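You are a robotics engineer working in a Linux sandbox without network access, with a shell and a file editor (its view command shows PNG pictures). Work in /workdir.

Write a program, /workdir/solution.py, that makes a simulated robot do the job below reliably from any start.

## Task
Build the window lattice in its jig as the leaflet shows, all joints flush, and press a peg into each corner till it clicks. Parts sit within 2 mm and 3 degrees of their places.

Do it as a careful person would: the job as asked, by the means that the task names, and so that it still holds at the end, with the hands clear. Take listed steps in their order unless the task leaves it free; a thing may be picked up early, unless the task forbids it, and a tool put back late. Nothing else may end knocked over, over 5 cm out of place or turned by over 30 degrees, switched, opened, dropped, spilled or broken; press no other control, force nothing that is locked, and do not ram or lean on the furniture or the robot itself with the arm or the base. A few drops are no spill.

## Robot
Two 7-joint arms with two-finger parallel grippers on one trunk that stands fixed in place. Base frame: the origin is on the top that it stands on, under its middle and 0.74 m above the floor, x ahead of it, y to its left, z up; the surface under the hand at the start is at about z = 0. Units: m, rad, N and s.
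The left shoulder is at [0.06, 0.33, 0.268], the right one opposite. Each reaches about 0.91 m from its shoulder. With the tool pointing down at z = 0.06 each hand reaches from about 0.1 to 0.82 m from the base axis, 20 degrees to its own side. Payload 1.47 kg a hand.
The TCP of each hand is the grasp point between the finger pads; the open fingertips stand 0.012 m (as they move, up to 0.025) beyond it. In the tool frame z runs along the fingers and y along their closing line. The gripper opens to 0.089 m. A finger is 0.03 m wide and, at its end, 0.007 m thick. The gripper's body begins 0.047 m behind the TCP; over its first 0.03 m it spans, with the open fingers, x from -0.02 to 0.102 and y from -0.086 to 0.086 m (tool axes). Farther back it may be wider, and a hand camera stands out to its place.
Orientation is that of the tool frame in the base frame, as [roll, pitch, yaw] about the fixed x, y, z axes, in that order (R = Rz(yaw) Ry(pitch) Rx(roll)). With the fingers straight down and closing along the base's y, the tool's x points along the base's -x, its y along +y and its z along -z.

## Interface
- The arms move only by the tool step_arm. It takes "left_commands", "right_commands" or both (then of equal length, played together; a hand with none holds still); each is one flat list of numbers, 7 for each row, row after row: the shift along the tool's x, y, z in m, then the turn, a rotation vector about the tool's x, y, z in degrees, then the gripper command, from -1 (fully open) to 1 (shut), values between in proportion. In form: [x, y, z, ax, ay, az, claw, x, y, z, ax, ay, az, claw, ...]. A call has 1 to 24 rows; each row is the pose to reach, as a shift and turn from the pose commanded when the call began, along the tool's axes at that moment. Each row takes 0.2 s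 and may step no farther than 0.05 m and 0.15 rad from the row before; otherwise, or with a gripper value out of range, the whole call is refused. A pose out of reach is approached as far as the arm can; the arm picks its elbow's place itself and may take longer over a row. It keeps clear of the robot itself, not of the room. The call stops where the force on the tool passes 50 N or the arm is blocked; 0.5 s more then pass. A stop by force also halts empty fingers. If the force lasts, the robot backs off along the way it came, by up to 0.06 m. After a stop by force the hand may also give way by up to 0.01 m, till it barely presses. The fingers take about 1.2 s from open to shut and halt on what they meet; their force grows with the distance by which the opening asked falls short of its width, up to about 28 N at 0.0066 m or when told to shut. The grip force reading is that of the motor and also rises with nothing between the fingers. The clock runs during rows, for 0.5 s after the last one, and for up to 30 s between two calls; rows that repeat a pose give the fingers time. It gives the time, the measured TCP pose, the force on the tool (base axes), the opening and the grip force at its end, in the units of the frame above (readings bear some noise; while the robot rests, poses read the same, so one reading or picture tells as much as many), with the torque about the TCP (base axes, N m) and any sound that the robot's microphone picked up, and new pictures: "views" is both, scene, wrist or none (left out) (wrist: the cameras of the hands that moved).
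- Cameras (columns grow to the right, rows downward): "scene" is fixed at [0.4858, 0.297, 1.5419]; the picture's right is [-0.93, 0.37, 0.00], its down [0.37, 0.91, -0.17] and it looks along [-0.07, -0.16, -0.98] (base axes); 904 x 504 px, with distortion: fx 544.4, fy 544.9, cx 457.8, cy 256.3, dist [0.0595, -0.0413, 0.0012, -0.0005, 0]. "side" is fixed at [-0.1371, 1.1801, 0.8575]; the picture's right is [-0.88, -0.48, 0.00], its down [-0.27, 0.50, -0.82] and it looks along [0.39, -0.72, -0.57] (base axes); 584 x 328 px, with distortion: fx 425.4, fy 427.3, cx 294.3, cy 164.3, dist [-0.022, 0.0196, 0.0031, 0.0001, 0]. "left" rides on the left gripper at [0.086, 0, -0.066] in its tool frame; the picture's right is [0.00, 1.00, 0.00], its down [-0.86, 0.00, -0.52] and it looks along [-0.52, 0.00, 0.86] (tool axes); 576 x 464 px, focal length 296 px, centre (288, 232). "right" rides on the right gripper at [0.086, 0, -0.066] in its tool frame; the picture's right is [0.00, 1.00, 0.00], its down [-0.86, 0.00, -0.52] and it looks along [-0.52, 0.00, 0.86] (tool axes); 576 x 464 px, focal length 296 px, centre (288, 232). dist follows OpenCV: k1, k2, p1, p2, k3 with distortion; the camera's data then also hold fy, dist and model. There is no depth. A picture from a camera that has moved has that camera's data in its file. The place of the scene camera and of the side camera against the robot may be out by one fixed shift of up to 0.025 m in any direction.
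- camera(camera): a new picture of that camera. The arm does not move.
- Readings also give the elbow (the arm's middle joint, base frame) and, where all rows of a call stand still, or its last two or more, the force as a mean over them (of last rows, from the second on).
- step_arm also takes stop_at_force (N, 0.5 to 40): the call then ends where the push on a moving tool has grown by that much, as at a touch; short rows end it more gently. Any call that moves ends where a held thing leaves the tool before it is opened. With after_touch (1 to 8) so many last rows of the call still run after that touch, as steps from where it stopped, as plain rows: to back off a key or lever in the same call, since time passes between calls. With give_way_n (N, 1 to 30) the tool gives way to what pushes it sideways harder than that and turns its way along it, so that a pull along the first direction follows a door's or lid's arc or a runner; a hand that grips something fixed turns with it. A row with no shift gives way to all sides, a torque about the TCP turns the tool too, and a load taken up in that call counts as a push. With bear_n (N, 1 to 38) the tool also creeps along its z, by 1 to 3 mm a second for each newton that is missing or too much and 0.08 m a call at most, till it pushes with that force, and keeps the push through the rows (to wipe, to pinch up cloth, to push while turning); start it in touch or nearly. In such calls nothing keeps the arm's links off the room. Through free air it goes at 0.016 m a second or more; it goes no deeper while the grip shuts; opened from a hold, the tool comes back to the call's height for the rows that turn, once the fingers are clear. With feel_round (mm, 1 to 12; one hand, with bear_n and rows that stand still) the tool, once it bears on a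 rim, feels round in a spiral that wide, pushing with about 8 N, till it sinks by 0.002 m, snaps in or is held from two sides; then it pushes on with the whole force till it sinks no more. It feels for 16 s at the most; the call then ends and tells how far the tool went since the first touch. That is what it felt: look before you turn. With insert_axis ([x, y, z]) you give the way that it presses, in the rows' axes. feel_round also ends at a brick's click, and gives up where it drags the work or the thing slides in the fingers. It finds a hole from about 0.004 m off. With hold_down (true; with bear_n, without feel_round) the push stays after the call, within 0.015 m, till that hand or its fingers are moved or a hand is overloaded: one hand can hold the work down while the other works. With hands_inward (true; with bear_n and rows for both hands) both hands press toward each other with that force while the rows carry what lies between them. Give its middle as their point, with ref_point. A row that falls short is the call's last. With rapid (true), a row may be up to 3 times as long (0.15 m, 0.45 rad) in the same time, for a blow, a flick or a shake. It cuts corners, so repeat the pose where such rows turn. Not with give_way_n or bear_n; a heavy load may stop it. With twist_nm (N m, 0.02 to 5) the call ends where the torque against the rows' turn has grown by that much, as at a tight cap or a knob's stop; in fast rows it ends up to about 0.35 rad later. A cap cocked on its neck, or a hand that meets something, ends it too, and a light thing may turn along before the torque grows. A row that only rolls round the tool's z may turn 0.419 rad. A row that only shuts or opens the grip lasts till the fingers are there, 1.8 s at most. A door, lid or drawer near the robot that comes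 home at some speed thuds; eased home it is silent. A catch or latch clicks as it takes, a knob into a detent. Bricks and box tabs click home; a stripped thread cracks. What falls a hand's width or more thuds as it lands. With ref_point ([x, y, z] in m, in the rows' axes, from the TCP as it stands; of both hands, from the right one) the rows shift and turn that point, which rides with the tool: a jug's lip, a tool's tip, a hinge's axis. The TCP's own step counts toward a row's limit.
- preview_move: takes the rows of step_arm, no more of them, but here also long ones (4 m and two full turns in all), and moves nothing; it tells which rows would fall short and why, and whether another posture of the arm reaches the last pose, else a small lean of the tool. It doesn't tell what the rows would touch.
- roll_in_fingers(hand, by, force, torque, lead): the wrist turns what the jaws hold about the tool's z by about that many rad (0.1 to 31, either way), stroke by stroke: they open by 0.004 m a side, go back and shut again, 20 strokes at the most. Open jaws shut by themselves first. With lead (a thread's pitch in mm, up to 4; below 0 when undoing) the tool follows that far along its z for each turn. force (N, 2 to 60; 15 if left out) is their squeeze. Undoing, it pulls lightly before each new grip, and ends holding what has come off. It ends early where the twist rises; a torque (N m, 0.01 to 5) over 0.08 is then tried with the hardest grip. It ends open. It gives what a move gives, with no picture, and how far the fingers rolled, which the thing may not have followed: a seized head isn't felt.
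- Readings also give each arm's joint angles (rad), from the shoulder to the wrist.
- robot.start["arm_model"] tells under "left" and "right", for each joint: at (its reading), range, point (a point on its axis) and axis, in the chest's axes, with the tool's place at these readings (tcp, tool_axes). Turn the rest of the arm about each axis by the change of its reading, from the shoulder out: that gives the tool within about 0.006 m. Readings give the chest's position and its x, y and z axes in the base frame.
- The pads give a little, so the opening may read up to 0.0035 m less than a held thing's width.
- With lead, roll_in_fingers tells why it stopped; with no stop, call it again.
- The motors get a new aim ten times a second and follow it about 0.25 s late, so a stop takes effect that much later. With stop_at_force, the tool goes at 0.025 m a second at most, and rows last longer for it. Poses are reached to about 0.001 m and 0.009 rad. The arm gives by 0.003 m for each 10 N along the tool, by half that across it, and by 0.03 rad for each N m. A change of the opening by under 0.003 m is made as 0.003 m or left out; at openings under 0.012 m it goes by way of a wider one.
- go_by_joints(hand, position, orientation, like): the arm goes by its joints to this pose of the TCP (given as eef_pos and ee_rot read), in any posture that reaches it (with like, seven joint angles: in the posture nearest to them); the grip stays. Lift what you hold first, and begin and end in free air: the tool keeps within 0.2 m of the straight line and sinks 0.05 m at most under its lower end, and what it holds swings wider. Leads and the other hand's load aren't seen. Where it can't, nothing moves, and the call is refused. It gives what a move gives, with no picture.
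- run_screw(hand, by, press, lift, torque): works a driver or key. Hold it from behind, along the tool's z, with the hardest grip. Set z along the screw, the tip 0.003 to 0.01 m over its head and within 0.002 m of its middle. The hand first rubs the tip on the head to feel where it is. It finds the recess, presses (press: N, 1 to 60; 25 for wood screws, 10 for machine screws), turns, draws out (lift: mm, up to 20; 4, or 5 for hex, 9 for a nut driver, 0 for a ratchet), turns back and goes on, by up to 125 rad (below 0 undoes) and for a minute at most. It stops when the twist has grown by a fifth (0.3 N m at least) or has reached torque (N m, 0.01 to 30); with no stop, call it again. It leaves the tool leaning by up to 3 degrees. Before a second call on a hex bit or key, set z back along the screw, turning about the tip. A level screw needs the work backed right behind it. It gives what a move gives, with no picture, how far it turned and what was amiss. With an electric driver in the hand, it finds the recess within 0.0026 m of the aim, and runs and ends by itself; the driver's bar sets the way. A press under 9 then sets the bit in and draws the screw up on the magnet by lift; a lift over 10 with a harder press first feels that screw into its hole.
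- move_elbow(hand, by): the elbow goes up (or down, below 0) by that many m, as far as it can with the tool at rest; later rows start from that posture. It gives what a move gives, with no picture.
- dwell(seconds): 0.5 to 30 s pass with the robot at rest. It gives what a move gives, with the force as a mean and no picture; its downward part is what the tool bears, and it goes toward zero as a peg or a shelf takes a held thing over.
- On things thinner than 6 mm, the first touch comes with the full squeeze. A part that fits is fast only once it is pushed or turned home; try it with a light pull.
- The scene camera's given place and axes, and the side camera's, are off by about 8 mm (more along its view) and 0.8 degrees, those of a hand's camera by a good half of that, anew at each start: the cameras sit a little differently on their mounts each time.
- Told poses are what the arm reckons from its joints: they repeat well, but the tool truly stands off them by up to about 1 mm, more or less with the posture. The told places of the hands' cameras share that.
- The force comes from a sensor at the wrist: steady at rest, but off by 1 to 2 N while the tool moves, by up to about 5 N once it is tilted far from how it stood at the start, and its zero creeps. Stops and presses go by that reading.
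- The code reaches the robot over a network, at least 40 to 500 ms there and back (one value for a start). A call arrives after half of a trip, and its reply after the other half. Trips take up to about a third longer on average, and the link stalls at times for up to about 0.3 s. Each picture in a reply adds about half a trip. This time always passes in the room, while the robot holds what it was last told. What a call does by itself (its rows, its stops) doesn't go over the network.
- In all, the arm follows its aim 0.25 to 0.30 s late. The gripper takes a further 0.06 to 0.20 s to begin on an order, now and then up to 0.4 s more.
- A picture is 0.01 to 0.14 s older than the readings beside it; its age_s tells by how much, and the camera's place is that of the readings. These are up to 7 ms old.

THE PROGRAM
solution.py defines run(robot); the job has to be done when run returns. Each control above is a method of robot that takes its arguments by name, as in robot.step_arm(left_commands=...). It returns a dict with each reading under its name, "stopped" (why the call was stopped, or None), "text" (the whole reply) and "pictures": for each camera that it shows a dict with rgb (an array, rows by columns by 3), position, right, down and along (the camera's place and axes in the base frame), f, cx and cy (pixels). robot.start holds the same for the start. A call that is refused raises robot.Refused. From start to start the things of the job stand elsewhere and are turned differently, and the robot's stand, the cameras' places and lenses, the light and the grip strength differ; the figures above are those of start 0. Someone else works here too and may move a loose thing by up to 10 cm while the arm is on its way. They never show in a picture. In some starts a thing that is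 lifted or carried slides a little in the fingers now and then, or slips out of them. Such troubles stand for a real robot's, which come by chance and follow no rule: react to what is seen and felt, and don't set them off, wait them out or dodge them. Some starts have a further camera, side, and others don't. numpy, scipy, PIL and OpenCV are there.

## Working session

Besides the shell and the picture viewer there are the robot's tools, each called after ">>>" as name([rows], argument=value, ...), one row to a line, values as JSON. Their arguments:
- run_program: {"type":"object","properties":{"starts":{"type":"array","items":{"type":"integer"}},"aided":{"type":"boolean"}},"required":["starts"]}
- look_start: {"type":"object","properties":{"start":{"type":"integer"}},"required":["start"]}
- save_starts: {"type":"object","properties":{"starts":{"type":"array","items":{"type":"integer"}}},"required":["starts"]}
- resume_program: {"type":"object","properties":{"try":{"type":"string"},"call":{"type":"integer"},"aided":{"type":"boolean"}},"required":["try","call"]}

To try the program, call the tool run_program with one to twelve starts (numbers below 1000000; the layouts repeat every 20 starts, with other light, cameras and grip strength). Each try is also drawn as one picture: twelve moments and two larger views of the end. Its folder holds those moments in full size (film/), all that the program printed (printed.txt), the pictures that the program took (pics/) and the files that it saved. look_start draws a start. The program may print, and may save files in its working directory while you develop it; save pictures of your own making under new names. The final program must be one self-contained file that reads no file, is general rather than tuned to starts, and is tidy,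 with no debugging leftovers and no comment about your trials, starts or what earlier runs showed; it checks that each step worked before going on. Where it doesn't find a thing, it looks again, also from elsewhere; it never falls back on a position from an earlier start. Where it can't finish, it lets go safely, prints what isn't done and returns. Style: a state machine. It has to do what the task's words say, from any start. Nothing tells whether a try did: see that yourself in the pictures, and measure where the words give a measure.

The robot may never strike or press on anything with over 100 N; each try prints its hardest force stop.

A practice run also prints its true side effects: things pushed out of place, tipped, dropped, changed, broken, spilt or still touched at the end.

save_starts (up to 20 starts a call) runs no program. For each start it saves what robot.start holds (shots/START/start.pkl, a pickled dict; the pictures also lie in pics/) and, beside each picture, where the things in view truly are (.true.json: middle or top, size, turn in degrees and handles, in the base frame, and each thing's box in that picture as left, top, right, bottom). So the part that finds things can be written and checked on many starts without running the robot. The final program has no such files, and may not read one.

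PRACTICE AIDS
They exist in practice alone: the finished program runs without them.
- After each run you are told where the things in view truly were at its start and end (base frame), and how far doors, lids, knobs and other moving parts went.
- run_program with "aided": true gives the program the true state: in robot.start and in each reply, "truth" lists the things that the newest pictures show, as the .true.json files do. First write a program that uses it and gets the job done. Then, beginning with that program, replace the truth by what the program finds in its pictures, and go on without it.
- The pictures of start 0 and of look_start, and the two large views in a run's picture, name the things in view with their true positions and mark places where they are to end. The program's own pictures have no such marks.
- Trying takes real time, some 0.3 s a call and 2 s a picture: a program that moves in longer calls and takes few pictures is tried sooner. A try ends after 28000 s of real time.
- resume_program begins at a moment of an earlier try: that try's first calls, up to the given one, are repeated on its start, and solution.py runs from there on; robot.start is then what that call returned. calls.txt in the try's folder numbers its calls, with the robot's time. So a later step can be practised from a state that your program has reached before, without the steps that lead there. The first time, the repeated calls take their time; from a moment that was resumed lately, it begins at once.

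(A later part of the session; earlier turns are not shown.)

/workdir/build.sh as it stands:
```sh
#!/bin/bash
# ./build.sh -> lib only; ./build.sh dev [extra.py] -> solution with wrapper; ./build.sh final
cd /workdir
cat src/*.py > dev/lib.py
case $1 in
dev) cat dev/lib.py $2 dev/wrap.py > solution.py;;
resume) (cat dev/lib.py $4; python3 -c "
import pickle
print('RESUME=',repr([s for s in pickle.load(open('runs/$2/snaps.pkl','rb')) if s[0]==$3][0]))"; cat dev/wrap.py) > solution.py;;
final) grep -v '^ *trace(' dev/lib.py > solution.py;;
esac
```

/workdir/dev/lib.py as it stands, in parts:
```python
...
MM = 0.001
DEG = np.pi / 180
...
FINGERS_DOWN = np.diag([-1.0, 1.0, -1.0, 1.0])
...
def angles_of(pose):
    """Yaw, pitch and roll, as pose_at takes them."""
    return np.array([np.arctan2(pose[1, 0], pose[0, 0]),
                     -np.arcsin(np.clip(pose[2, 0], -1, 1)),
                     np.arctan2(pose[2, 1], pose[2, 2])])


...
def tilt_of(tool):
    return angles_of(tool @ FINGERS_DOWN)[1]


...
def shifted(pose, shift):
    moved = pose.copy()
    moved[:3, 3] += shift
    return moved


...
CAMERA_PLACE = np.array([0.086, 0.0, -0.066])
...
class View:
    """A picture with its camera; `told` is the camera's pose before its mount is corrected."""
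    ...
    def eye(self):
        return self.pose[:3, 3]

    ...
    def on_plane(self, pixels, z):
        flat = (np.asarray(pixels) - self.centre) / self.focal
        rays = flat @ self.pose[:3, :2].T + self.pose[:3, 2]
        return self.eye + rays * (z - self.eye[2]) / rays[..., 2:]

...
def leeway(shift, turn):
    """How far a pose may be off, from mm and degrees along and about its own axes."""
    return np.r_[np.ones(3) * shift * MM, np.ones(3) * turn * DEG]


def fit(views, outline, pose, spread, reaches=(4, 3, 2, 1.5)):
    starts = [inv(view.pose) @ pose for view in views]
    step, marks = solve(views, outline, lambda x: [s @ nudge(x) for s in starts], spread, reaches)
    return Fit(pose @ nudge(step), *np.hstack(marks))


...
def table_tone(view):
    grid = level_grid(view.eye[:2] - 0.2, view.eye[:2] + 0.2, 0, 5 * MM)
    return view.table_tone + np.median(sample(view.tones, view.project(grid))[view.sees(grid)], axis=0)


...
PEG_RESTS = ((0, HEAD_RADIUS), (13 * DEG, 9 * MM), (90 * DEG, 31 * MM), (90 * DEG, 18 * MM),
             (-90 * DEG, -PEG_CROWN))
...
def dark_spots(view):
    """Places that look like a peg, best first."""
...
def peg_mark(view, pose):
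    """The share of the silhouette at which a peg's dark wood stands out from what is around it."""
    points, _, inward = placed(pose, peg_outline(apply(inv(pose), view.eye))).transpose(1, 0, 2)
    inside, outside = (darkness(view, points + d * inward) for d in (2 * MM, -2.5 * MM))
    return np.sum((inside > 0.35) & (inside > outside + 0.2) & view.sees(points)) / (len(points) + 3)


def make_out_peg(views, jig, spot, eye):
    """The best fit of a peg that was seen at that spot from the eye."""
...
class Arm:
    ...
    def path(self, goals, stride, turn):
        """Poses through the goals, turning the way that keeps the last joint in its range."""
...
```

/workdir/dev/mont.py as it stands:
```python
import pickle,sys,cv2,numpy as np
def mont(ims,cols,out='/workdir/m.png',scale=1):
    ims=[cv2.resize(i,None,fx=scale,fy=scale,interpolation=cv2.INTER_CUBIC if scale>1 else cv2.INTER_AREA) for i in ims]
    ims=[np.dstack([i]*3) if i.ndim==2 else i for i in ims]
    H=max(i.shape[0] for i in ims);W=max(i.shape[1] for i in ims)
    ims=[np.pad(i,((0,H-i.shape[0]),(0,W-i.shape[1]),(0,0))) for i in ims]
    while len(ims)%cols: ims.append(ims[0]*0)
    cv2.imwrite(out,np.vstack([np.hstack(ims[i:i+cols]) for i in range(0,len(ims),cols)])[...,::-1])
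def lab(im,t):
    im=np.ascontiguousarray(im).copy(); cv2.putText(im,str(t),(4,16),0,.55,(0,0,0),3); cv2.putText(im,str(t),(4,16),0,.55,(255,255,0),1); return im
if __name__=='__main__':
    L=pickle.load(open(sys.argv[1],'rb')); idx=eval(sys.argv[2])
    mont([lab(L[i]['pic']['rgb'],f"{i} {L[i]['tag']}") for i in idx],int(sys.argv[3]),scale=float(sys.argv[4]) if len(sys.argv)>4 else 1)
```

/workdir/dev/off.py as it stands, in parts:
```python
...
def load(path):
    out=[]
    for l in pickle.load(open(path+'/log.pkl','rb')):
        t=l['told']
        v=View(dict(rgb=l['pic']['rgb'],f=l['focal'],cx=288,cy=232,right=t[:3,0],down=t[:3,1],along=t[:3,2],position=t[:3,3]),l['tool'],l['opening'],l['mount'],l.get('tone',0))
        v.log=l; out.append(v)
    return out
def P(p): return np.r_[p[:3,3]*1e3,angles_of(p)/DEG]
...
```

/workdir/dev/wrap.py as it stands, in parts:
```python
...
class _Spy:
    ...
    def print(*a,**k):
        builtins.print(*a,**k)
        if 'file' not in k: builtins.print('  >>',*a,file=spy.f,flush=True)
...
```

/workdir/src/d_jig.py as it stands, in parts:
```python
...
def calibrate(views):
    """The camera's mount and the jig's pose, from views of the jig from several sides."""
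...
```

```bash
cd /workdir; cat src/e_arm.py; cat src/c_view.py
```

```text
# ----------------------------------------------------------------------------- arms

TRAVEL_HEIGHT = 0.18
# The corners of the camera, the gripper's body and the wrist, in the tool's frame.
HAND = np.array([*product([0.105], (-0.03, 0.03), (-0.045, -0.11)),
                 *product((-0.02, 0.02), (-0.07, 0.07), [-0.04]),
                 *product((-0.045, 0.045), (-0.045, 0.045), (-0.11, -0.2, -0.3))])


def in_the_open(points, jig):
    """Which points keep clear of the leaflet, which leans back behind the jig, and of the wall."""
    x, y, z = apply(inv(jig), points).T
    at_leaflet = (x > 0.16 + 0.4 * z) & (abs(y) < 0.25) & (z < 0.28)
    return ~at_leaflet & (x < 0.35)


class Setback(Exception):
    """A step didn't work out; the state machine recovers and tries again."""


class Arm:
    """One arm with its gripper and camera."""

    def __init__(self, robot, name, readings):
        self.robot, self.name, self.readings = robot, name, readings
        self.side = 1 if name == "left" else -1
        self.model = robot.start["arm_model"][name]
        self.chest = np.array(robot.start["chest position"])
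        self.shoulder = self.chest + self.model["point"][0]
        self.height_error = 0.0
        self.mount = np.eye(4)
        self.jig = None
        self.table_tone = np.zeros(3)
        self.aim = self.pose
        self.asked_opening = self.opening
        self.heard = ""

    def read(self, key):
        return self.readings[f"{self.name}_{key}"]

    @property
    def pose(self):
        return pose_at(self.read("eef_pos") - self.height_error * Z, *self.read("ee_rot")[::-1])

    @property
    def opening(self):
        return self.read("gripper_width")

    @property
    def force(self):
        return np.array(self.read("force"))

    def heard_click(self):
        return any(line.startswith("heard") and ("snap" in line or "click" in line)
                   for line in self.heard.splitlines())

    def look(self):
        picture = self.robot.camera(camera=self.name)["pictures"][self.name]
        return View(picture, self.pose, self.opening, self.mount, self.table_tone)

    def middle_yaw(self, pose):
        """The tool's yaw at which the last joint would be in the middle of its range."""
        wrist = apply(pose, -0.2 * Z) - self.shoulder
        return np.arctan2(wrist[1], wrist[0]) + np.pi

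    def twist(self, pose):
        """How far the last joint would be from the middle of its range."""
        return abs(wrap(yaw_of(pose) - self.middle_yaw(pose)))

    def tool_for(self, joints):
        """The tool's pose at these joint angles."""
        model = self.model
        tool = pose_at(model["tcp"])
        tool[:3, :3] = np.transpose(model["tool_axes"])
        for angle, zero, point, axis in reversed(list(zip(joints, model["at"], model["point"], model["axis"]))):
            tool = nudge([*point, *np.multiply(axis, angle - zero)]) @ shifted(tool, np.negative(point))
        return shifted(tool, self.chest)

    def posture(self, pose):
        """The joint angles that come nearest to the pose with the elbow upright."""
        middle = self.middle_yaw(pose)
        guess = [self.side * (np.pi - middle), 0, 0, 2.2, 0, 1.2, self.side * wrap(yaw_of(pose) - middle)]
        return least_squares(lambda q: np.append(self.tool_for(q) - pose, q[2]), guess, max_nfev=15).x

    def suits(self, pose):
        """Whether the hand has room at that pose, and the arm is likely to reach it."""
        if self.jig is not None and not in_the_open(apply(pose, HAND), self.jig).all():
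            return False
        joints = self.posture(pose)
        excess = joints - np.clip(joints, *np.transpose(self.model["range"]))
        return abs(excess[:6]).max() < 0.12 and gap(self.tool_for(joints), pose)[0] < MM

    def path(self, goals, stride, turn):
        """Poses through the goals, turning the way that keeps the last joint in its range."""
        last = np.r_[self.aim[:3, 3], angles_of(self.aim @ FINGERS_DOWN)]
        last[3] = wrap(last[3], self.middle_yaw(self.aim) + self.side * self.read("joint angles")[6])
        poses = []
        for goal in goals:
            end = np.r_[goal[:3, 3], angles_of(goal @ FINGERS_DOWN)]
            middle = self.middle_yaw(goal)
            end[3] = wrap(end[3], np.clip(last[3], middle - 15 * DEG, middle + 15 * DEG))
            way = end - last
            count = int(max(norm(way[:3]) / stride, norm(way[3:]) / turn)) + 1
            poses += [tool_at(q[:3], *q[3:]) for q in np.linspace(last, end, count + 1)[1:]]
            last = end
        return poses

    def rows(self, poses):
        claw = np.clip(1 - 2 * self.asked_opening / FULL_OPENING, -1, 1)
        steps = [step_of(inv(self.aim) @ pose) for pose in poses]
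        numbers = [float(v) for step in steps for v in (*step[:3], *step[3:] / DEG, claw)]
        return {f"{self.name}_commands": numbers}

    def play(self, poses, **options):
        """Runs the poses as rows. Returns why the arm stopped early, or None."""
        for first in range(0, len(poses), 20):
            batch = poses[first:first + 20]
            reply = self.robot.step_arm(**self.rows(batch), **options)
            self.readings.update(reply)
            self.heard += reply["text"] + "\n"
            self.aim = batch[-1]
            if reply["stopped"]:
                self.aim = self.pose
                return reply["stopped"]
            if "out of reach" in reply["text"]:
                self.aim = self.pose
                raise Setback(f"the {self.name} hand fell short")
        return None

    def trust_reading(self, share):
        """Draws the pose believed to be commanded toward the measured one."""
        self.aim = self.aim @ nudge(share * step_of(inv(self.aim) @ self.pose))

    def can_reach(self, *goals):
        reply = self.robot.preview_move(**self.rows(self.path(goals, 0.1, 0.6)[-24:]))
        return "fall short" not in reply["text"]

    def move(self, *goals, speed=0.2, spin=0.6):
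        stopped = self.play(self.path(goals, speed * 0.2, spin * 0.2))
        distance, angle = gap(self.pose, goals[-1])
        if stopped or distance > 10 * MM or angle > 4 * DEG:
            self.trust_reading(1)
            raise Setback(f"the {self.name} hand didn't get there ({stopped})")
        self.trust_reading(0.3)

    def swing(self, goal):
        """Goes by the joints to a pose in free air. Returns False if there is no way."""
        try:
            reply = self.robot.go_by_joints(
                hand=self.name, position=(goal[:3, 3] + self.height_error * Z).tolist(),
                orientation=angles_of(goal)[::-1].tolist(), like=self.posture(goal).tolist())
        except self.robot.Refused:
            return False
        self.readings.update(reply)
        self.aim = self.pose if reply["stopped"] else goal
        if reply["stopped"]:
            raise Setback(f"the {self.name} hand didn't get there ({reply['stopped']})")
        return True

    def off_foot(self, pose, distance):
        """The pose, shifted outward if it is nearer than that to the arm's own foot."""
        outward = (pose[:3, 3] - self.shoulder) * (1, 1, 0)
        return shifted(pose, unit(outward + 0.1 * X) * max(distance - norm(outward), 0))

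    def approach(self, goal, *later, opening=FULL_OPENING):
        """Goes to the goal over the top of everything, if it and the later poses are in reach."""
        if not all(self.suits(pose) for pose in (goal, *later)):
            return False
        self.rise(TRAVEL_HEIGHT)
        outside = self.off_foot(goal, 0.16 * (goal[2, 3] < TRAVEL_HEIGHT))
        if not self.swing(at_height(outside, max(goal[2, 3], TRAVEL_HEIGHT))):
            return False
        if opening != self.asked_opening:
            self.grip(opening)
        if not self.can_reach(outside, goal, *later):
            return False
        self.move(outside, goal)
        return True

    def travel(self, goal):
        if not self.approach(goal):
            raise Setback(f"out of the {self.name} hand's reach")

    def park(self):
        self.travel(tool_at(self.shoulder + (0.12, self.side * 0.29, 0.08), self.side * 200 * DEG))

    def straighten(self):
        """Brings the elbow back up if it has had to lean aside."""
        if abs(self.read("joint angles")[2]) > 0.9:
            self.move(at_height(self.aim, max(self.aim[2, 3], 0.14)), speed=0.1)
            self.swing(self.aim)

    def settle(self, goal):
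        """Homes in on a near pose. A small sway first gets the motors past their dead band."""
        for attempt in range(3):
            distance, angle = gap(self.pose, goal)
            if distance < (0.6 + 0.1 * attempt) * MM and angle < 0.004 + 0.001 * attempt:
                return
            self.trust_reading(0.5 if attempt else 0)
            sway = shifted(goal, 1.5 * MM * Z) @ pose_at(roll=(-1) ** attempt * 0.7 * DEG)
            self.play(self.path([sway], 0.01, 0.05) + [sway, sway, goal, goal])

    def feel(self, shift, force, **options):
        """Shifts the tool slowly. Returns whether a touch of that force ended the move."""
        start = self.aim
        stopped = self.play(self.path([shifted(start, shift)], 3.3 * MM, 0.05), stop_at_force=force, **options)
        if stopped:
            self.aim = shifted(start, unit(shift) * (unit(shift) @ (self.pose - start)[:3, 3]))
        return bool(stopped)

    def press(self, force, done):
        """Pushes down ever harder, yielding sideways, until done() or until that force is reached."""
        rest = self.force
        for _ in range(20):
            push = self.force - rest
            if done() or push[2] > force:
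                return
            inward = unit((self.shoulder - self.aim[:3, 3]) * (1, 1, 0))
            goal = shifted(self.aim, (0.2 * push * (1, 1, 0) + inward - 3 * Z) * MM)
            self.play(self.path([goal], 2 * MM, 0.05))

    def rise(self, height):
        """Withdraws the fingers along their length and goes up to that height; failing that, up and outward."""
        clear = self.aim @ pose_at(-0.03 * Z)
        top = at_height(clear, max(clear[2, 3], height))
        for way in ([clear, top], [self.off_foot(top, 0.32)]):
            if self.aim[2, 3] < height - 0.01:
                with suppress(Setback):
                    self.move(*way, speed=0.12)

    def grip(self, opening):
        self.asked_opening = opening
        self.play([self.aim])


# ------------------------------------------------------------------------- pictures

FINGER_REACH = 25 * MM
FULL_OPENING = 89 * MM
CAMERA_PLACE = np.array([0.086, 0.0, -0.066])


def eye_at(eye, yaw, tilt):
    """The tool pose that brings the camera to that place."""
    tool = tool_at((0, 0, 0), yaw, tilt)
    return shifted(tool, eye - apply(tool, CAMERA_PLACE))


class View:
    """A picture with its camera; `told` is the camera's pose before its mount is corrected."""

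    def __init__(self, picture, tool=None, opening=None, mount=np.eye(4), table_tone=0):
        self.rgb = np.asarray(picture["rgb"], np.float32)
        self.focal = picture["f"]
        self.centre = np.array([picture["cx"], picture["cy"]]) - 0.5
        self.tool, self.opening, self.table_tone = tool, opening, table_tone
        self.told = np.eye(4)
        self.told[:3] = np.transpose([picture[k] for k in ("right", "down", "along", "position")])
        if tool is not None:
            self.told[:3, 3] = apply(tool, CAMERA_PLACE)
        self.pose = self.told @ mount

    @property
    def eye(self):
        return self.pose[:3, 3]

    def project(self, points, pose=None):
        pose = self.pose if pose is None else pose
        local = (points - pose[:3, 3]) @ pose[:3, :3]
        return local[..., :2] / np.maximum(local[..., 2:], MM) * self.focal + self.centre

    def on_plane(self, pixels, z):
        flat = (np.asarray(pixels) - self.centre) / self.focal
        rays = flat @ self.pose[:3, :2].T + self.pose[:3, 2]
        return self.eye + rays * (z - self.eye[2]) / rays[..., 2:]

    @cached_property
    def clear(self):
        """1 where the hand's own fingers don't hide the scene."""
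        mask = np.zeros(self.rgb.shape[:2], np.float32)
        mask[2:-2, 2:-2] = 1
        if self.tool is None:
            return mask
        half = self.opening / 2
        tip = FINGER_REACH - 13 * MM * (self.opening / FULL_OPENING) ** 3
        # Sections of a finger: distance from its tip, its inner face and its outer face.
        sections = np.array([[-1, -0.5, 8], [19, -0.5, 8], [20, -0.5, 14], [40, -0.5, 15],
                             [50, 0, 22], [100, 5, 72]]) * MM
        solids = [[(x, side * (half + y), tip - back)
                   for back, *faces in sections[k:k + 2] for x in (-0.017, 0.017) for y in faces]
                  for side, k in product((1, -1), range(len(sections) - 1))]
        body = list(product((-0.02, 0.02), (-0.06, 0.06), (-0.045, -0.08)))
        for corners in solids + [body]:
            cv2.fillConvexPoly(mask, cv2.convexHull(np.int32(self.project(apply(self.tool, corners)))), 0)
        return mask

    @cached_property
    def tones(self):
        """Lightness, redness and yellowness, as logarithms and relative to the table's."""
        red, green, blue = np.log(cv2.GaussianBlur(self.rgb, (0, 0), 0.8) + 6).transpose(2, 0, 1)
        return np.dstack([(red + green) / 2, red - green, green - blue]) - np.float32(self.table_tone)

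    def sees(self, points):
        return sample(self.clear, self.project(points)) > 0.99


def sample(image, pixels, method=cv2.INTER_LINEAR):
    """The image's values at fractional pixels; 0 outside it."""
    grid = np.float32(np.clip(pixels, -9, 9999))
    values = cv2.remap(image, grid if grid.ndim == 3 else grid.reshape(1, -1, 2), None, method)
    return values.reshape(grid.shape[:-1] + image.shape[2:])
```

```bash
cd /workdir; cat src/a_head.py src/b_kit.py src/d_jig.py; ls runs/024_start128; ls runs/024_start128/pics | tail -50 | head -30; cat runs/024_start128/printed.txt
```

```text
"""Builds the window lattice in its jig and pegs its corners.

The left hand lays the stiles and lower bars and sets the pegs, the right hand lays the
rails and cross bars. Everything is located with the hand cameras, by fitting the edges
of the kit's parts to the pictures. Lengths are in m, angles in rad, poses are 4 x 4.
"""
from contextlib import suppress
from dataclasses import dataclass, replace
from enum import Enum, auto
from functools import cached_property, partial
from itertools import product

import cv2
import numpy as np
from numpy.linalg import inv, norm
from scipy.optimize import least_squares
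from scipy.spatial.transform import Rotation

MM = 0.001
DEG = np.pi / 180
X, Y, Z = np.eye(3)

# ---------------------------------------------------------------------------- poses

FINGERS_DOWN = np.diag([-1.0, 1.0, -1.0, 1.0])


def pose_at(position=(0, 0, 0), yaw=0.0, pitch=0.0, roll=0.0):
    pose = np.eye(4)
    pose[:3, :3] = Rotation.from_euler("ZYX", [yaw, pitch, roll]).as_matrix()
    pose[:3, 3] = position
    return pose


def tool_at(position, yaw=0.0, tilt=0.0, roll=0.0):
    """A tool pose. At yaw 0 the camera is on the robot's side; a positive tilt raises it."""
    return pose_at(position, yaw, tilt, roll) @ FINGERS_DOWN


def angles_of(pose):
    """Yaw, pitch and roll, as pose_at takes them."""
    return np.array([np.arctan2(pose[1, 0], pose[0, 0]),
                     -np.arcsin(np.clip(pose[2, 0], -1, 1)),
                     np.arctan2(pose[2, 1], pose[2, 2])])


def yaw_of(tool):
    return angles_of(tool @ FINGERS_DOWN)[0]


def tilt_of(tool):
    return angles_of(tool @ FINGERS_DOWN)[1]


def nudge(step):
    """The pose made of a shift, step[:3], and a rotation vector, step[3:]."""
    pose = np.eye(4)
    pose[:3, :3] = cv2.Rodrigues(np.array(step[3:6], float))[0]
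    pose[:3, 3] = step[:3]
    return pose


def step_of(pose):
    """The inverse of nudge."""
    return np.r_[pose[:3, 3], Rotation.from_matrix(pose[:3, :3]).as_rotvec()]


def shifted(pose, shift):
    moved = pose.copy()
    moved[:3, 3] += shift
    return moved


def at_height(pose, z):
    return shifted(pose, (z - pose[2, 3]) * Z)


def apply(pose, points):
    return np.asarray(points) @ pose[:3, :3].T + pose[:3, 3]


def gap(a, b):
    """The distance and the angle between two poses."""
    step = step_of(inv(a) @ b)
    return norm(step[:3]), norm(step[3:])


def wrap(angle, near=0.0, period=2 * np.pi):
    return (angle - near + period / 2) % period - period / 2 + near


def unit(vectors):
    return vectors / (norm(vectors, axis=-1, keepdims=True) + 1e-12)


# -------------------------------------------------------------------------- the kit
# An outline is an array of edge samples: point, direction, and the way into the face.
# That way rises at the foot of a chamfer.


def edge(start, end, inward, spacing=5 * MM):
    start, end = np.array(start), np.array(end)
    count = max(3, round(norm(end - start) / spacing))
    return [(p, unit(end - start), inward) for p in np.linspace(start, end, count + 2)[1:-1]]


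def ring(radius, count=12):
    """Points on a level circle round the origin."""
    angles = np.arange(count) * 2 * np.pi / count
    return radius * np.c_[np.cos(angles), np.sin(angles), np.zeros(count)]


def rim(centre, radius):
    """The edge of a hole in a level face."""
    return [(centre + radius * spoke, np.cross(Z, spoke), spoke) for spoke in ring(1)]


def placed(pose, outline):
    moved = outline @ pose[:3, :3].T
    moved[:, 0] += pose[:3, 3]
    return moved


def lands(half_length, slots):
    """The stretches between slots that are given as (middle, half width)."""
    cuts = [-half_length, *(c + s * w for c, w in sorted(slots) for s in (-1, 1)), half_length]
    return list(zip(cuts[::2], cuts[1::2]))


BAR_HEIGHT = 22 * MM
CHAMFER = 1.2 * MM
PLAY = 0.25 * MM
HOLE_RADIUS = 4.15 * MM
PLATE_TOP, COMB_TOP = 12 * MM, 20 * MM
LATTICE_TOP = PLATE_TOP + BAR_HEIGHT
JIG_HALF = np.array([147, 141.4]) * MM
COMB_FRONT = 127 * MM


@dataclass(frozen=True)
class Kind:
    """A kind of bar. Its frame lies in its middle, with x along it and z up.

    A bar that has toppled is the same kind with `turns` quarter turns about x.
    """

    name: str
    half_length: float
    half_width: float
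    seats: tuple
    upper: bool
    colour: str
    grip_depth: float = 17 * MM
    turns: int = 0

    @property
    def half_size(self):
        section = self.half_width, BAR_HEIGHT / 2
        return np.array([self.half_length, *(section[::-1] if self.turns % 2 else section)])

    @property
    def notches(self):
        return [(c, k.half_width + PLAY) for k in KINDS if k.upper != self.upper for c in k.seats]

    @property
    def notched_face(self):
        return np.round(apply(pose_at(roll=self.turns * 90 * DEG), -Z if self.upper else Z))

    def seat(self, offset):
        """The bar's pose in the jig's frame."""
        z = PLATE_TOP + BAR_HEIGHT / 2
        return pose_at((offset, 0, z), 90 * DEG) if self.upper else pose_at((0, offset, z))

    @cached_property
    def outline(self):
        """The edges of the face that is on top."""
        length, width, top = self.half_size
        opens, edges = self.notched_face, []
        for s in (1, -1):
            edges += edge((s * length, -width, top), (s * length, width, top), -s * X, 2 * MM)
            for start, end in lands(length, self.notches if opens[2] == 1 or opens[1] == s else []):
                edges += edge((start, s * width, top), (end, s * width, top), -s * Y)
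            for x in (middle + s * half for middle, half in self.notches):
                if opens[2] == 1:
                    edges += edge((x, -width, top - CHAMFER), (x, width, top - CHAMFER), s * X + Z, 4 * MM)
                elif opens[1]:
                    edges += edge((x, 0, top), (x, opens[1] * width, top), s * X)
        if self is RAIL:
            edges += [e for x in STILE.seats for e in rim((x, 0, top), HOLE_RADIUS)]
        return np.array(edges)


STILE = Kind("stile", 138 * MM, 11 * MM, (-0.110, 0.110), False, "red")
LOWER = Kind("lower bar", 138 * MM, 6 * MM, (-0.054, 0.0, 0.054), False, "pale")
RAIL = Kind("rail", 136 * MM, 11 * MM, (0.112, -0.112), True, "red", 12 * MM)
CROSS = Kind("cross bar", 136 * MM, 6 * MM, (0.066, -0.066, 0.022, -0.022), True, "yellow")
KINDS = (STILE, LOWER, RAIL, CROSS)


def jig_outline():
    pockets = [(c, w - PLAY / 2) for c, w in RAIL.notches]
    back, front, z = STILE.half_length + PLAY, COMB_FRONT, COMB_TOP - CHAMFER
    edges = []
    for s in (1, -1):
        for start, end in lands(JIG_HALF[1], pockets):
            edges += edge((s * front, start, z), (s * front, end, z), s * X + Z)
        for c, w in pockets:
            edges += edge((s * back, c - w, z), (s * back, c + w, z), s * X + Z)
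            for t in (1, -1):
                edges += edge((s * back, c + t * w, z), (s * front, c + t * w, z), t * Y + Z)
        y = s * JIG_HALF[1]
        edges += edge((-0.115, y, PLATE_TOP), (0.115, y, PLATE_TOP), -s * Y, 10 * MM)
    return np.array(edges)


JIG_OUTLINE = jig_outline()


def relief(jig, points):
    """How high the jig, with all bars laid, stands at these points."""
    x, y, _ = abs(apply(inv(jig), points)).T
    on_bar = [(along < kind.half_length) & (abs(across - seat) < kind.half_width)
              for kind in KINDS for along, across in [(y, x) if kind.upper else (x, y)] for seat in kind.seats]
    return np.select([np.any(on_bar, axis=0), (x > JIG_HALF[0]) | (y > JIG_HALF[1]), x > COMB_FRONT],
                     [LATTICE_TOP, 0, COMB_TOP], PLATE_TOP)


# ------------------------------------------------------------------ finding the jig


def level_grid(low, high, z, pitch):
    x, y = np.meshgrid(*(np.arange(a, b, pitch) for a, b in zip(low, high)), indexing="ij")
    return np.dstack([x, y, np.full(x.shape, z)])


def spot_jig(views):
    """The rough pose of the jig's green plate, or None."""
    pitch = 3 * MM
    grid = level_grid((0, -0.55), (0.8, 0.55), PLATE_TOP, pitch)
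    green = np.zeros(grid.shape[:2], np.float32)
    for view in views:
        redness, seen = sample(view.tones[..., 1], view.project(grid)), view.sees(grid)
        if seen.any():
            green[seen & (redness < np.percentile(redness[seen], 65) - 0.2)] = 1
    size = int(0.26 / pitch)
    share = cv2.blur(green, (size, size), borderType=cv2.BORDER_CONSTANT)
    if share.max() < 0.7:
        return None
    middle = grid[np.unravel_index(share.argmax(), share.shape)]
    green = cv2.morphologyEx(green, cv2.MORPH_OPEN, np.ones((9, 9))) > 0
    plate = grid[green & (abs(grid - middle).max(2) < 0.17)]
    centre, _, angle = cv2.minAreaRect(np.float32(plate[:, :2] / MM))
    return pose_at((*np.multiply(centre, MM), 0), wrap(angle * DEG, 0, 90 * DEG))


def calibrate(views):
    """The camera's mount and the jig's pose, from views of the jig from several sides."""
    sightings = []
    for view in views:
        rough = spot_jig([view])
        if rough is not None:
            tries = [fit([view], JIG_OUTLINE, rough @ pose_at(shift * X), leeway((10, 10, 5), (0.5, 0.5, 3)),
                         (6, 5, 4, 3, 2)) for shift in (0, -7 * MM, 7 * MM)]
            best = max(tries, key=lambda f: f.support)
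            if best.support > 0.6:
                sightings.append((view, inv(view.pose) @ best.pose))
    if len(sightings) < len(views):
        return None
    first = views[0].pose @ sightings[0][1]
    jig = pose_at((*first[:2, 3], 0), angles_of(first)[0])
    spread = np.r_[leeway(5, 0.5), leeway((20, 20, 0.2), (0.03, 0.03, 3))]

    def poses(x):
        return [inv(view.told @ nudge(x[:6])) @ jig @ nudge(x[6:]) for view in views]

    def misses(x):
        points = JIG_OUTLINE[::10, 0]
        pairs = zip(poses(x * spread), sightings)
        return np.r_[np.ravel([apply(a, points) - apply(b, points) for a, (_, b) in pairs]) / MM, x]

    rough = least_squares(misses, np.zeros(12)).x * spread
    step, marks = solve(views, JIG_OUTLINE, lambda x: poses(rough + x), spread, (3, 2, 1.5))
    if min(Fit(jig, *mark).support for mark in marks) < 0.55:
        return None
    x = rough + step
    return nudge(x[:6]), jig @ nudge(x[6:])

calls.txt
film
film.png
pics
printed.txt
solution.py
907_left.json
907_left.png
912_left.json
912_left.png
914_left.json
914_left.png
919_left.json
919_left.png
924_left.json
924_left.png
926_left.json
926_left.png
931_left.json
931_left.png
935_left.json
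935_left.png
939_left.json
939_left.png
943_left.json
943_left.png
947_left.json
947_left.png
949_left.json
949_left.png
954_left.json
954_left.png
956_left.json
956_left.png
961_left.json
961_left.png
SET_PEG: the peg doesn't find its hole
FIND_PEG: no peg was found
FIND_PEG: no peg was found
FIND_PEG: no peg was found
FIND_PEG: no peg was found
FIND_PEG: no peg was found
FIND_PEG: no peg was found
FIND_PEG: no peg was found
Not done: the peg at (-112, +110) mm
```

```bash
cd /workdir; ls runs/024_start128/pics | grep json | tr '\n' ' '; cat runs/024_start128/pics/907_left.json; grep -n "camera" runs/024_start128/calls.txt | sed -n 1,14p; sed -n 745,860p runs/024_start128/calls.txt | cut -c1-110 | grep -v preview | head -90
```

```text
000_left.json 000_right.json 000_scene.json 000_side.json 011_right.json 015_right.json 020_right.json 025_right.json 030_right.json 045_left.json 050_left.json 054_left.json 059_left.json 063_left.json 075_left.json 080_left.json 082_left.json 090_left.json 096_left.json 1000_left.json 1005_left.json 1009_left.json 1011_left.json 1016_left.json 1018_left.json 1023_left.json 1027_left.json 1031_left.json 1036_left.json 1040_left.json 1042_left.json 1047_left.json 1051_left.json 1053_left.json 1058_left.json 1062_left.json 1064_left.json 1069_left.json 1071_left.json 1076_left.json 1078_left.json 1083_left.json 1087_left.json 1089_left.json 1095_left.json 1097_left.json 1102_left.json 1106_left.json 1110_left.json 1114_left.json 1118_left.json 1120_left.json 1125_left.json 1127_left.json 1132_left.json 1134_left.json 1139_left.json 1141_left.json 1146_left.json 1150_left.json 1152_left.json 1157_left.json 1159_left.json 115_left.json 1165_left.json 1167_left.json 1172_left.json 1176_left.json 1178_left.json 1183_left.json 1185_left.json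 1190_left.json 1192_left.json 1197_left.json 1199_left.json 1204_left.json 1206_left.json 120_left.json 1211_left.json 1215_left.json 1217_left.json 1222_left.json 1224_left.json 1229_left.json 122_left.json 1233_left.json 1238_left.json 1242_left.json 1246_left.json 1248_left.json 1253_left.json 1255_left.json 1260_left.json 1262_left.json 1267_left.json 1269_left.json 1274_left.json 1276_left.json 1281_left.json 1285_left.json 1287_left.json 1292_left.json 1294_left.json 1299_left.json 129_left.json 1303_left.json 1305_left.json 1311_left.json 1313_left.json 1318_left.json 1320_left.json 1325_left.json 1327_left.json 1332_left.json 1336_left.json 1338_left.json 1343_left.json 1347_left.json 1351_left.json 1355_left.json 1359_left.json 1361_left.json 1366_left.json 1368_left.json 1373_left.json 1375_left.json 1380_left.json 1382_left.json 1388_left.json 138_left.json 1392_left.json 1394_left.json 1399_left.json 1401_left.json 1406_left.json 1410_left.json 1412_left.json 1417_left.json 1419_left.json 1424_left.json 1426_left.json 1431_left.json 1433_left.json 1438_left.json 1440_left.json 156_left.json 161_left.json 163_left.json 170_left.json 175_left.json 191_left.json 196_left.json 198_left.json 204_left.json 212_left.json 229_left.json 233_left.json 235_left.json 242_left.json 249_left.json 269_right.json 273_right.json 275_right.json 282_right.json 288_right.json 306_right.json 310_right.json 312_right.json 319_right.json 325_right.json 340_right.json 344_right.json 346_right.json 353_right.json 360_right.json 376_right.json 380_right.json 382_right.json 389_right.json 396_right.json 412_right.json 416_right.json 418_right.json 425_right.json 433_right.json 448_right.json 452_right.json 454_right.json 460_right.json 469_right.json 489_left.json 494_left.json 496_left.json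 502_left.json 516_left.json 518_left.json 525_left.json 533_left.json 556_left.json 560_left.json 562_left.json 568_left.json 582_left.json 584_left.json 590_left.json 599_left.json 619_left.json 623_left.json 625_left.json 631_left.json 644_left.json 646_left.json 653_left.json 659_left.json 680_left.json 684_left.json 686_left.json 693_left.json 707_left.json 709_left.json 715_left.json 721_left.json 748_left.json 752_left.json 754_left.json 759_left.json 763_left.json 767_left.json 772_left.json 776_left.json 778_left.json 783_left.json 785_left.json 790_left.json 794_left.json 798_left.json 800_left.json 805_left.json 807_left.json 812_left.json 817_left.json 819_left.json 824_left.json 828_left.json 832_left.json 836_left.json 840_left.json 842_left.json 847_left.json 849_left.json 854_left.json 856_left.json 861_left.json 866_left.json 868_left.json 873_left.json 875_left.json 880_left.json 884_left.json 886_left.json 891_left.json 893_left.json 898_left.json 900_left.json 905_left.json 907_left.json 912_left.json 914_left.json 919_left.json 924_left.json 926_left.json 931_left.json 935_left.json 939_left.json 943_left.json 947_left.json 949_left.json 954_left.json 956_left.json 961_left.json 963_left.json 968_left.json 970_left.json 975_left.json 980_left.json 984_left.json 986_left.json 991_left.json 993_left.json 998_left.json {"position": [0.368, 0.4486, 0.1892], "right": [-1.0, -0.0001, -0.0027], "down": [-0.0009, 0.9599, 0.2803], "along": [0.0025, 0.2803, -0.9599], "f": 296.5, "cx": 288.0, "cy": 232.0, "age_s": 0.042}9:9 10.8 s camera
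13:13 14.6 s camera
17:17 18.9 s camera
21:21 24.1 s camera
25:25 29.0 s camera
37:37 49.9 s camera
41:41 53.9 s camera
45:45 58.1 s camera
49:49 63.4 s camera
53:53 66.7 s camera
62:62 83.1 s camera
66:66 91.0 s camera
68:68 92.7 s camera
74:74 105.8 s camera
745 1319.2 s step_arm
746 1319.3 s camera
747 1320.8 s step_arm
748 1321.0 s camera
749 1323.1 s step_arm
750 1325.1 s go_by_joints
752 1326.5 s step_arm
753 1326.8 s camera
754 1336.0 s go_by_joints
756 1338.6 s step_arm
757 1338.8 s camera
758 1340.3 s step_arm
759 1340.6 s camera
760 1342.8 s step_arm
761 1344.4 s go_by_joints
763 1345.8 s step_arm
764 1346.0 s camera
765 1351.6 s go_by_joints
767 1353.7 s step_arm
768 1353.9 s camera
769 1361.7 s go_by_joints
771 1363.0 s step_arm
772 1363.2 s camera
773 1371.3 s go_by_joints
775 1372.6 s step_arm
776 1372.9 s camera
777 1378.2 s go_by_joints
779 1379.9 s step_arm
780 1380.2 s camera
781 1381.7 s step_arm
782 1381.9 s camera
783 1383.7 s step_arm
784 1385.8 s go_by_joints
786 1387.7 s step_arm
787 1388.0 s camera
788 1389.4 s step_arm
789 1389.7 s camera
790 1391.7 s step_arm
791 1393.1 s go_by_joints
793 1395.0 s step_arm
794 1395.2 s camera
795 1396.7 s step_arm
796 1396.9 s camera
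797 1398.9 s step_arm
798 1401.2 s go_by_joints
800 1403.3 s step_arm
801 1403.5 s camera
802 1409.8 s go_by_joints
804 1411.6 s step_arm
805 1411.8 s camera
806 1413.3 s step_arm
807 1413.5 s camera
808 1415.5 s step_arm
809 1417.3 s go_by_joints
811 1419.1 s step_arm
812 1419.3 s camera
813 1420.8 s step_arm
814 1421.0 s camera
815 1423.0 s step_arm
816 1426.4 s go_by_joints
818 1428.6 s step_arm
819 1428.8 s camera
820 1437.2 s go_by_joints
822 1439.0 s step_arm
823 1439.2 s camera
824 1440.7 s step_arm
825 1441.0 s camera
826 1443.2 s step_arm
827 1444.4 s go_by_joints
829 1446.2 s step_arm
830 1446.4 s camera
831 1447.9 s step_arm
832 1448.1 s camera
833 1450.4 s step_arm
834 1452.4 s go_by_joints
836 1454.2 s step_arm
837 1454.4 s camera
838 1456.1 s step_arm
839 1456.3 s camera
840 1459.3 s step_arm
841 1462.2 s go_by_joints
843 1464.7 s step_arm
844 1465.0 s camera
845 1466.5 s step_arm
846 1466.7 s camera
847 1468.8 s step_arm
848 1470.1 s go_by_joints
850 1471.9 s step_arm
851 1472.1 s camera
852 1473.5 s step_arm
```

```bash
cd /workdir/dev; cat > un.py <<'E'
# load views of an unaided run from pics/*.json
from off import *
import json
from PIL import Image
A=np.arcsin(0.52)
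def camtool():
    j=json.load(open('/workdir/start0/pics/000_left.json'))
    R=np.transpose([j[k] for k in('right','down','along')])
    return FINGERS_DOWN[:3,:3].T@R
CT=camtool()
def uview(run,n,hand='left',opening=0.089,mount=np.eye(4),tone=0):
    p=f'/workdir/runs/{run}/pics/{n:03d}_{hand}'
    j=json.load(open(p+'.json')); j['rgb']=np.array(Image.open(p+'.png').convert('RGB'))
    j0=json.load(open(f'/workdir/runs/{run}/pics/000_{hand}.json'))
    CT=FINGERS_DOWN[:3,:3].T@np.transpose([j0[k] for k in('right','down','along')])
    R=np.transpose([j[k] for k in('right','down','along')])@CT.T
    tool=np.eye(4); tool[:3,:3]=R; tool[:3,3]=np.array(j['position'])-R@CAMERA_PLACE
    v=View(j,tool,opening,mount,tone); v.log={'tag':str(n)}
    return v
def ucal(run,ns,hand='left'):
    tone=table_tone(uview(run,ns[0],hand))
    mount,jig=calibrate([uview(run,n,hand,tone=tone) for n in ns[1:]])
    return mount,jig,tone
E
cat > t21.py <<'E'
from un import *
R='024_start128'
mount,jig,tone=ucal(R,[45,50,54,59,63]); print(P(jig))
for a,b,c,d in [(516,518,525,533),(582,584,590,599),(644,646,653,659),(707,709,715,721)]:
    vs=[uview(R,n,mount=mount,tone=tone) for n in (a,b)]
    v=vs[-1]
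    sp=[s for s in dark_spots(v) if norm((s-v.on_plane(v.centre,0))[:2])<0.06][:1]
    for rests in (PEG_RESTS[:1],PEG_RESTS[1:2]):
        lib.PEG_RESTS=rests
        p=make_out_peg(vs,jig,sp[0],v.eye); print(a,P(p.pose),round(p.mark,3), [round(peg_mark(w,p.pose),2) for w in vs], fit(vs,peg_outline,p.pose,leeway(.01,.01),[1.5]).support)
        f=fit(vs,peg_outline,p.pose,leeway((4,4,.5),(.1,10,20)),(3,2,1.5,1.5)); print('    free',P(f.pose),f.support)
    print('tilt',tilt_of(uview(R,d).tool)/DEG)
E
timeout 300 python3 t21.py
```

```text
[373.48  70.7   -0.04   0.06  -0.     0.01]
516 [432.97 270.69   7.75 -89.91   0.03  -0.  ] 0.957 [np.float64(0.94), np.float64(0.94)] 1.0
    free [432.98 270.67   7.49 -89.87   1.35   0.  ] 1.0
516 [432.97 270.37   8.55 -89.82  12.95  -0.01] 0.916 [np.float64(0.93), np.float64(0.94)] 0.875
    free [432.95 270.52   8.4  -89.74   5.41   0.  ] 0.9545454545454546
tilt -32.85263694314912
582 [434.23 270.58   7.94 -89.72   0.02  -0.  ] 0.957 [np.float64(0.94), np.float64(0.94)] 1.0
    free [434.24 270.56   7.9  -89.74   0.56  -0.  ] 1.0
582 [434.17 270.1    8.62 -89.32  12.96  -0.  ] 0.908 [np.float64(0.93), np.float64(0.94)] 0.8522727272727273
    free [434.19 270.51   8.58 -89.55   2.93  -0.03] 1.0
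tilt -32.665138160234115
644 [435.31 300.9    7.71 -90.15   0.04  -0.  ] 0.957 [np.float64(0.94), np.float64(0.94)] 1.0
    free [435.32 300.88   7.44 -90.14   1.05  -0.  ] 1.0
644 [435.26 300.56   9.28 -89.77  12.96   0.02] 0.912 [np.float64(0.93), np.float64(0.94)] 0.8636363636363636
    free [435.26 300.72   9.13 -89.89   7.11  -0.  ] 0.9318181818181818
tilt -32.930121549231366
707 [433.28 300.93   7.71 -89.33   0.04  -0.  ] 0.954 [np.float64(0.94), np.float64(0.94)] 0.9886363636363636
    free [433.29 300.86   7.45 -89.33   2.55  -0.  ] 1.0
707 [433.25 300.65   8.51 -89.07  12.98  -0.02] 0.916 [np.float64(0.93), np.float64(0.94)] 0.875
    free [433.27 300.71   8.33 -89.22   6.26  -0.04] 0.9431818181818182
tilt -19.68380362510904
```

```bash
cd /workdir/dev; cat > t22.py <<'E'
from un import *
R='024_start128'
mount,jig,tone=ucal(R,[45,50,54,59,63]); print(P(jig))
vs=[uview(R,n,mount=mount,tone=tone) for n in (707,709)]
v=vs[-1]
spot=np.array([jig[0,3]+.06,jig[1,3]+.23,.008])
leads=[(spot,spot+Z)]+[(s,v.eye) for s in dark_spots(v) if norm((s-spot)[:2])<0.03]
for l in leads:
    p=make_out_peg(vs,jig,*l); print(l[0],P(p.pose),p.mark)
for n in (684,686,693,707,709,715,721,653,659):
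    w=uview(R,n,mount=mount,tone=tone); print(n,w.tool[:3,3]*1e3,angles_of(w.tool@FINGERS_DOWN)/DEG)
E
timeout 300 python3 t22.py; grep -n "camera" ../runs/024_start128/calls.txt | awk 'NR>=92 && NR<=100'; 
```

```text
[373.48  70.7   -0.04   0.06  -0.     0.01]
[0.43 0.3  0.01] [433.29 300.93   7.71 -89.33   0.04  -0.  ] 0.9536589297227596
[0.43 0.3  0.01] [433.28 300.93   7.71 -89.33   0.04  -0.  ] 0.9536589297227596
684 [240.69 623.71  86.92] [90.07 33.15  0.06]
686 [240.93 577.47 102.56] [90.04 14.94 -0.24]
693 [240.75 552.72  70.41] [-125.14    0.13   -0.03]
707 [433.14 371.18  86.77] [90.06 33.06  0.02]
709 [433.86 323.8  102.47] [90.07 15.19 -0.3 ]
715 [433.81 316.34  71.34] [90.62 57.14 -0.01]
721 [261.69 164.91  96.62] [ 89.95 -19.68  -0.01]
653 [434.91 316.69  71.25] [90.17 57.1   0.  ]
659 [485.41 160.96  92.06] [ 89.96 -32.93  -0.04]
630:630 1132.5 s camera
636:636 1142.8 s camera
650:650 1169.7 s camera
652:652 1171.4 s camera
658:658 1178.8 s camera
664:664 1190.1 s camera
690:690 1225.8 s camera
694:694 1236.2 s camera
696:696 1237.9 s camera
```

```bash
cd /workdir; grep -h "height error" runs/02[0-3]*/trace.txt | head -50 | awk '{printf "%s ", $NF}'; echo; grep -h " peg \[\|^peg" runs/02[0-3]*/trace.txt | head -20; cd dev; cat > t22.py <<'E'
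from un import *
R='024_start128'
mount,jig,tone=ucal(R,[45,50,54,59,63]); print(P(jig))
for dz in (-2,-1.5,-1,-.5,0,.5,1,1.5,2):
  vs=[uview(R,n,mount=mount,tone=tone) for n in (707,709)]
  for v in vs: v.pose=shifted(v.pose,dz*MM*Z)
  spot=np.array([jig[0,3]+.06,jig[1,3]+.23,.008])
  leads=[(spot,spot+Z)]+[(s,v.eye) for s in dark_spots(v) if norm((s-spot)[:2])<0.03]
  for l in leads:
    p=make_out_peg(vs,jig,*l); print(dz,P(p.pose),p.mark)
E
timeout 300 python3 t22.py
```

```text
-0.4 -0.6 -0.3 -0.5 0.4 -0.4 -1.0 -0.7 -0.7 -0.7 -0.5 -0.4 0.2 -0.5 -1.2 -0.6 -0.5 -0.8 -0.6 -0.2 -1.1 -0.2 -0.5 -0.6 -0.4 -0.2 -0.8 -0.6 -0.5 -0.5 -0.7 -0.5 -0.5 -0.3 -0.7 -1.0 -0.6 -0.6 -0.8 -0.5 -0.5 -0.7 -0.9 -0.0 
  .. peg [511.94 402.58   8.12] [112.43  -0.03  -0.  ] 0.93
  .. peg [432.75 199.79   8.04] [-90.3  -0.   -0. ] 0.96
  .. peg [479.71 134.45   8.1 ] [ 1.45 -0.07  0.  ] 0.93
  .. peg [430.36 199.49   8.05] [-89.88  -0.01  -0.  ] 0.94
  .. peg [606.43 375.79   8.3 ] [104.46  -0.04  -0.  ] 0.9
  .. peg [431.83 200.68   8.18] [-90.19  -0.03  -0.  ] 0.96
  .. peg [167.   325.63   8.31] [126.19  -0.04  -0.  ] 0.96
  .. peg [265.94 485.08   8.16] [61.2  -0.02 -0.  ] 0.94
  .. peg [433.41 200.02   8.18] [-89.71  -0.03  -0.  ] 0.96
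  .. peg [166.73 325.85   7.58] [126.27   0.08  -0.  ] 0.95
  .. peg [166.74 325.96   8.56] [126.23  -0.13  -0.  ] 0.95
  .. peg [166.73 325.84   8.32] [126.16  -0.11  -0.  ] 0.95
  .. peg [166.72 325.63   7.92] [126.12  -0.02  -0.  ] 0.95
  .. peg [166.72 326.01   8.24] [126.16  -0.06  -0.  ] 0.96
  .. peg [166.91 325.92   7.81] [126.18   0.03   0.  ] 0.95
  .. peg [166.75 325.77   8.24] [126.14  -0.05  -0.  ] 0.95
  .. peg [166.82 325.78   8.22] [126.19  -0.06  -0.  ] 0.96
  .. peg [220.73 357.3    7.62] [127.56   0.07   0.  ] 0.95
  .. peg [430.63 199.17   7.83] [-90.46   0.03  -0.  ] 0.95
  .. peg [443.06 512.55   8.07] [-69.09  -0.02  -0.  ] 0.93
[373.48  70.7   -0.04   0.06  -0.     0.01]
-2 [433.22 300.62   8.71 -89.    12.96   0.05] 0.904397233201581
-2 [433.2  300.64   8.58 -88.91  12.96   0.06] 0.90818511198946
-1.5 [433.21 300.68   8.75 -88.98  12.96  -0.  ] 0.904397233201581
-1.5 [433.21 300.64   9.13 -88.94  12.96   0.06] 0.90818511198946
-1 [433.24 300.92   7.73 -89.17   0.04  -0.  ] 0.9233558994197292
-1 [433.24 300.92   7.73 -89.14   0.04  -0.  ] 0.9233558994197292
-0.5 [433.27 300.93   7.71 -89.24   0.04  -0.  ] 0.9460831721470019
-0.5 [433.26 300.93   7.71 -89.23   0.04  -0.  ] 0.9460831721470019
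0 [433.29 300.93   7.71 -89.33   0.04  -0.  ] 0.9536589297227596
0 [433.28 300.93   7.71 -89.33   0.04  -0.  ] 0.9536589297227596
0.5 [433.3  300.93   7.73 -89.42   0.04  -0.  ] 0.9574468085106383
0.5 [433.3  300.93   7.73 -89.41   0.04  -0.  ] 0.9574468085106383
1 [433.32 300.93   7.81 -89.48   0.03  -0.  ] 0.9574468085106383
1 [433.32 300.93   7.81 -89.48   0.03  -0.  ] 0.9574468085106383
1.5 [433.33 300.94   7.94 -89.51   0.01  -0.  ] 0.9574468085106383
1.5 [433.33 300.94   7.94 -89.51   0.01  -0.  ] 0.9574468085106383
2 [433.35 300.93   8.06 -89.53  -0.01  -0.  ] 0.9574468085106383
2 [433.35 300.93   8.06 -89.52  -0.01  -0.  ] 0.9574468085106383
```

```bash
cd /workdir/dev; cat > t23.py <<'E'
from un import *
ims=[]
for R in sorted(glob.glob('/workdir/runs/024_*')):
    R=os.path.basename(R)
    for f in sorted(glob.glob(f'/workdir/runs/{R}/pics/*_left.json')):
        j=json.load(open(f)); n=int(os.path.basename(f).split('_')[0])
        if not(j['along'][2]>-0.7 and j['position'][2]<0.14): continue
        v=uview(R,n,opening=0.015)
        t=tilt_of(v.tool)/DEG
        if not(abs(t+33)<1 or abs(t+20)<1): continue
        print(R,n,round(t,1))
E
timeout 300 python3 t23.py | awk '{printf "%s:%s:%s ", substr($1,10),$2,$3}'; for r in ../runs/024_*; do ls $r/pics | grep left.json | sort -n | sed -n 2,6p | tr -d 'a-z_.' | tr '\n' ' '; echo; done
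```

```text
120:529:-32.9 120:591:-32.9 120:654:-33.0 120:719:-32.9 121:525:-33.2 121:593:-33.2 121:695:-32.9 121:754:-33.0 122:540:-33.0 122:608:-33.2 122:693:-33.0 122:754:-32.9 123:587:-32.8 123:650:-33.0 123:748:-32.9 123:864:-33.2 124:560:-32.9 124:622:-32.8 124:748:-20.3 125:530:-32.9 125:592:-32.9 125:649:-32.7 125:708:-19.9 126:695:-33.1 126:806:-32.9 126:866:-32.8 126:924:-33.0 127:534:-33.2 127:632:-33.0 127:695:-33.0 127:802:-32.8 128:533:-32.9 128:599:-32.7 128:659:-32.9 128:721:-19.7 129:561:-32.9 129:628:-32.6 129:686:-32.8 129:747:-32.9 130:650:-33.2 130:717:-32.9 130:786:-32.8 130:853:-32.8 131:542:-33.5 131:609:-33.2 131:673:-33.2 131:735:-33.1 045 050 054 059 063 
044 049 054 059 064 
045 049 054 059 064 
043 048 053 057 062 
045 050 054 059 064 
046 051 056 061 066 
045 049 054 059 064 
045 049 054 059 064 
045 050 054 059 063 
046 051 056 061 066 
046 051 055 060 064 
045 050 054 059 064 
```

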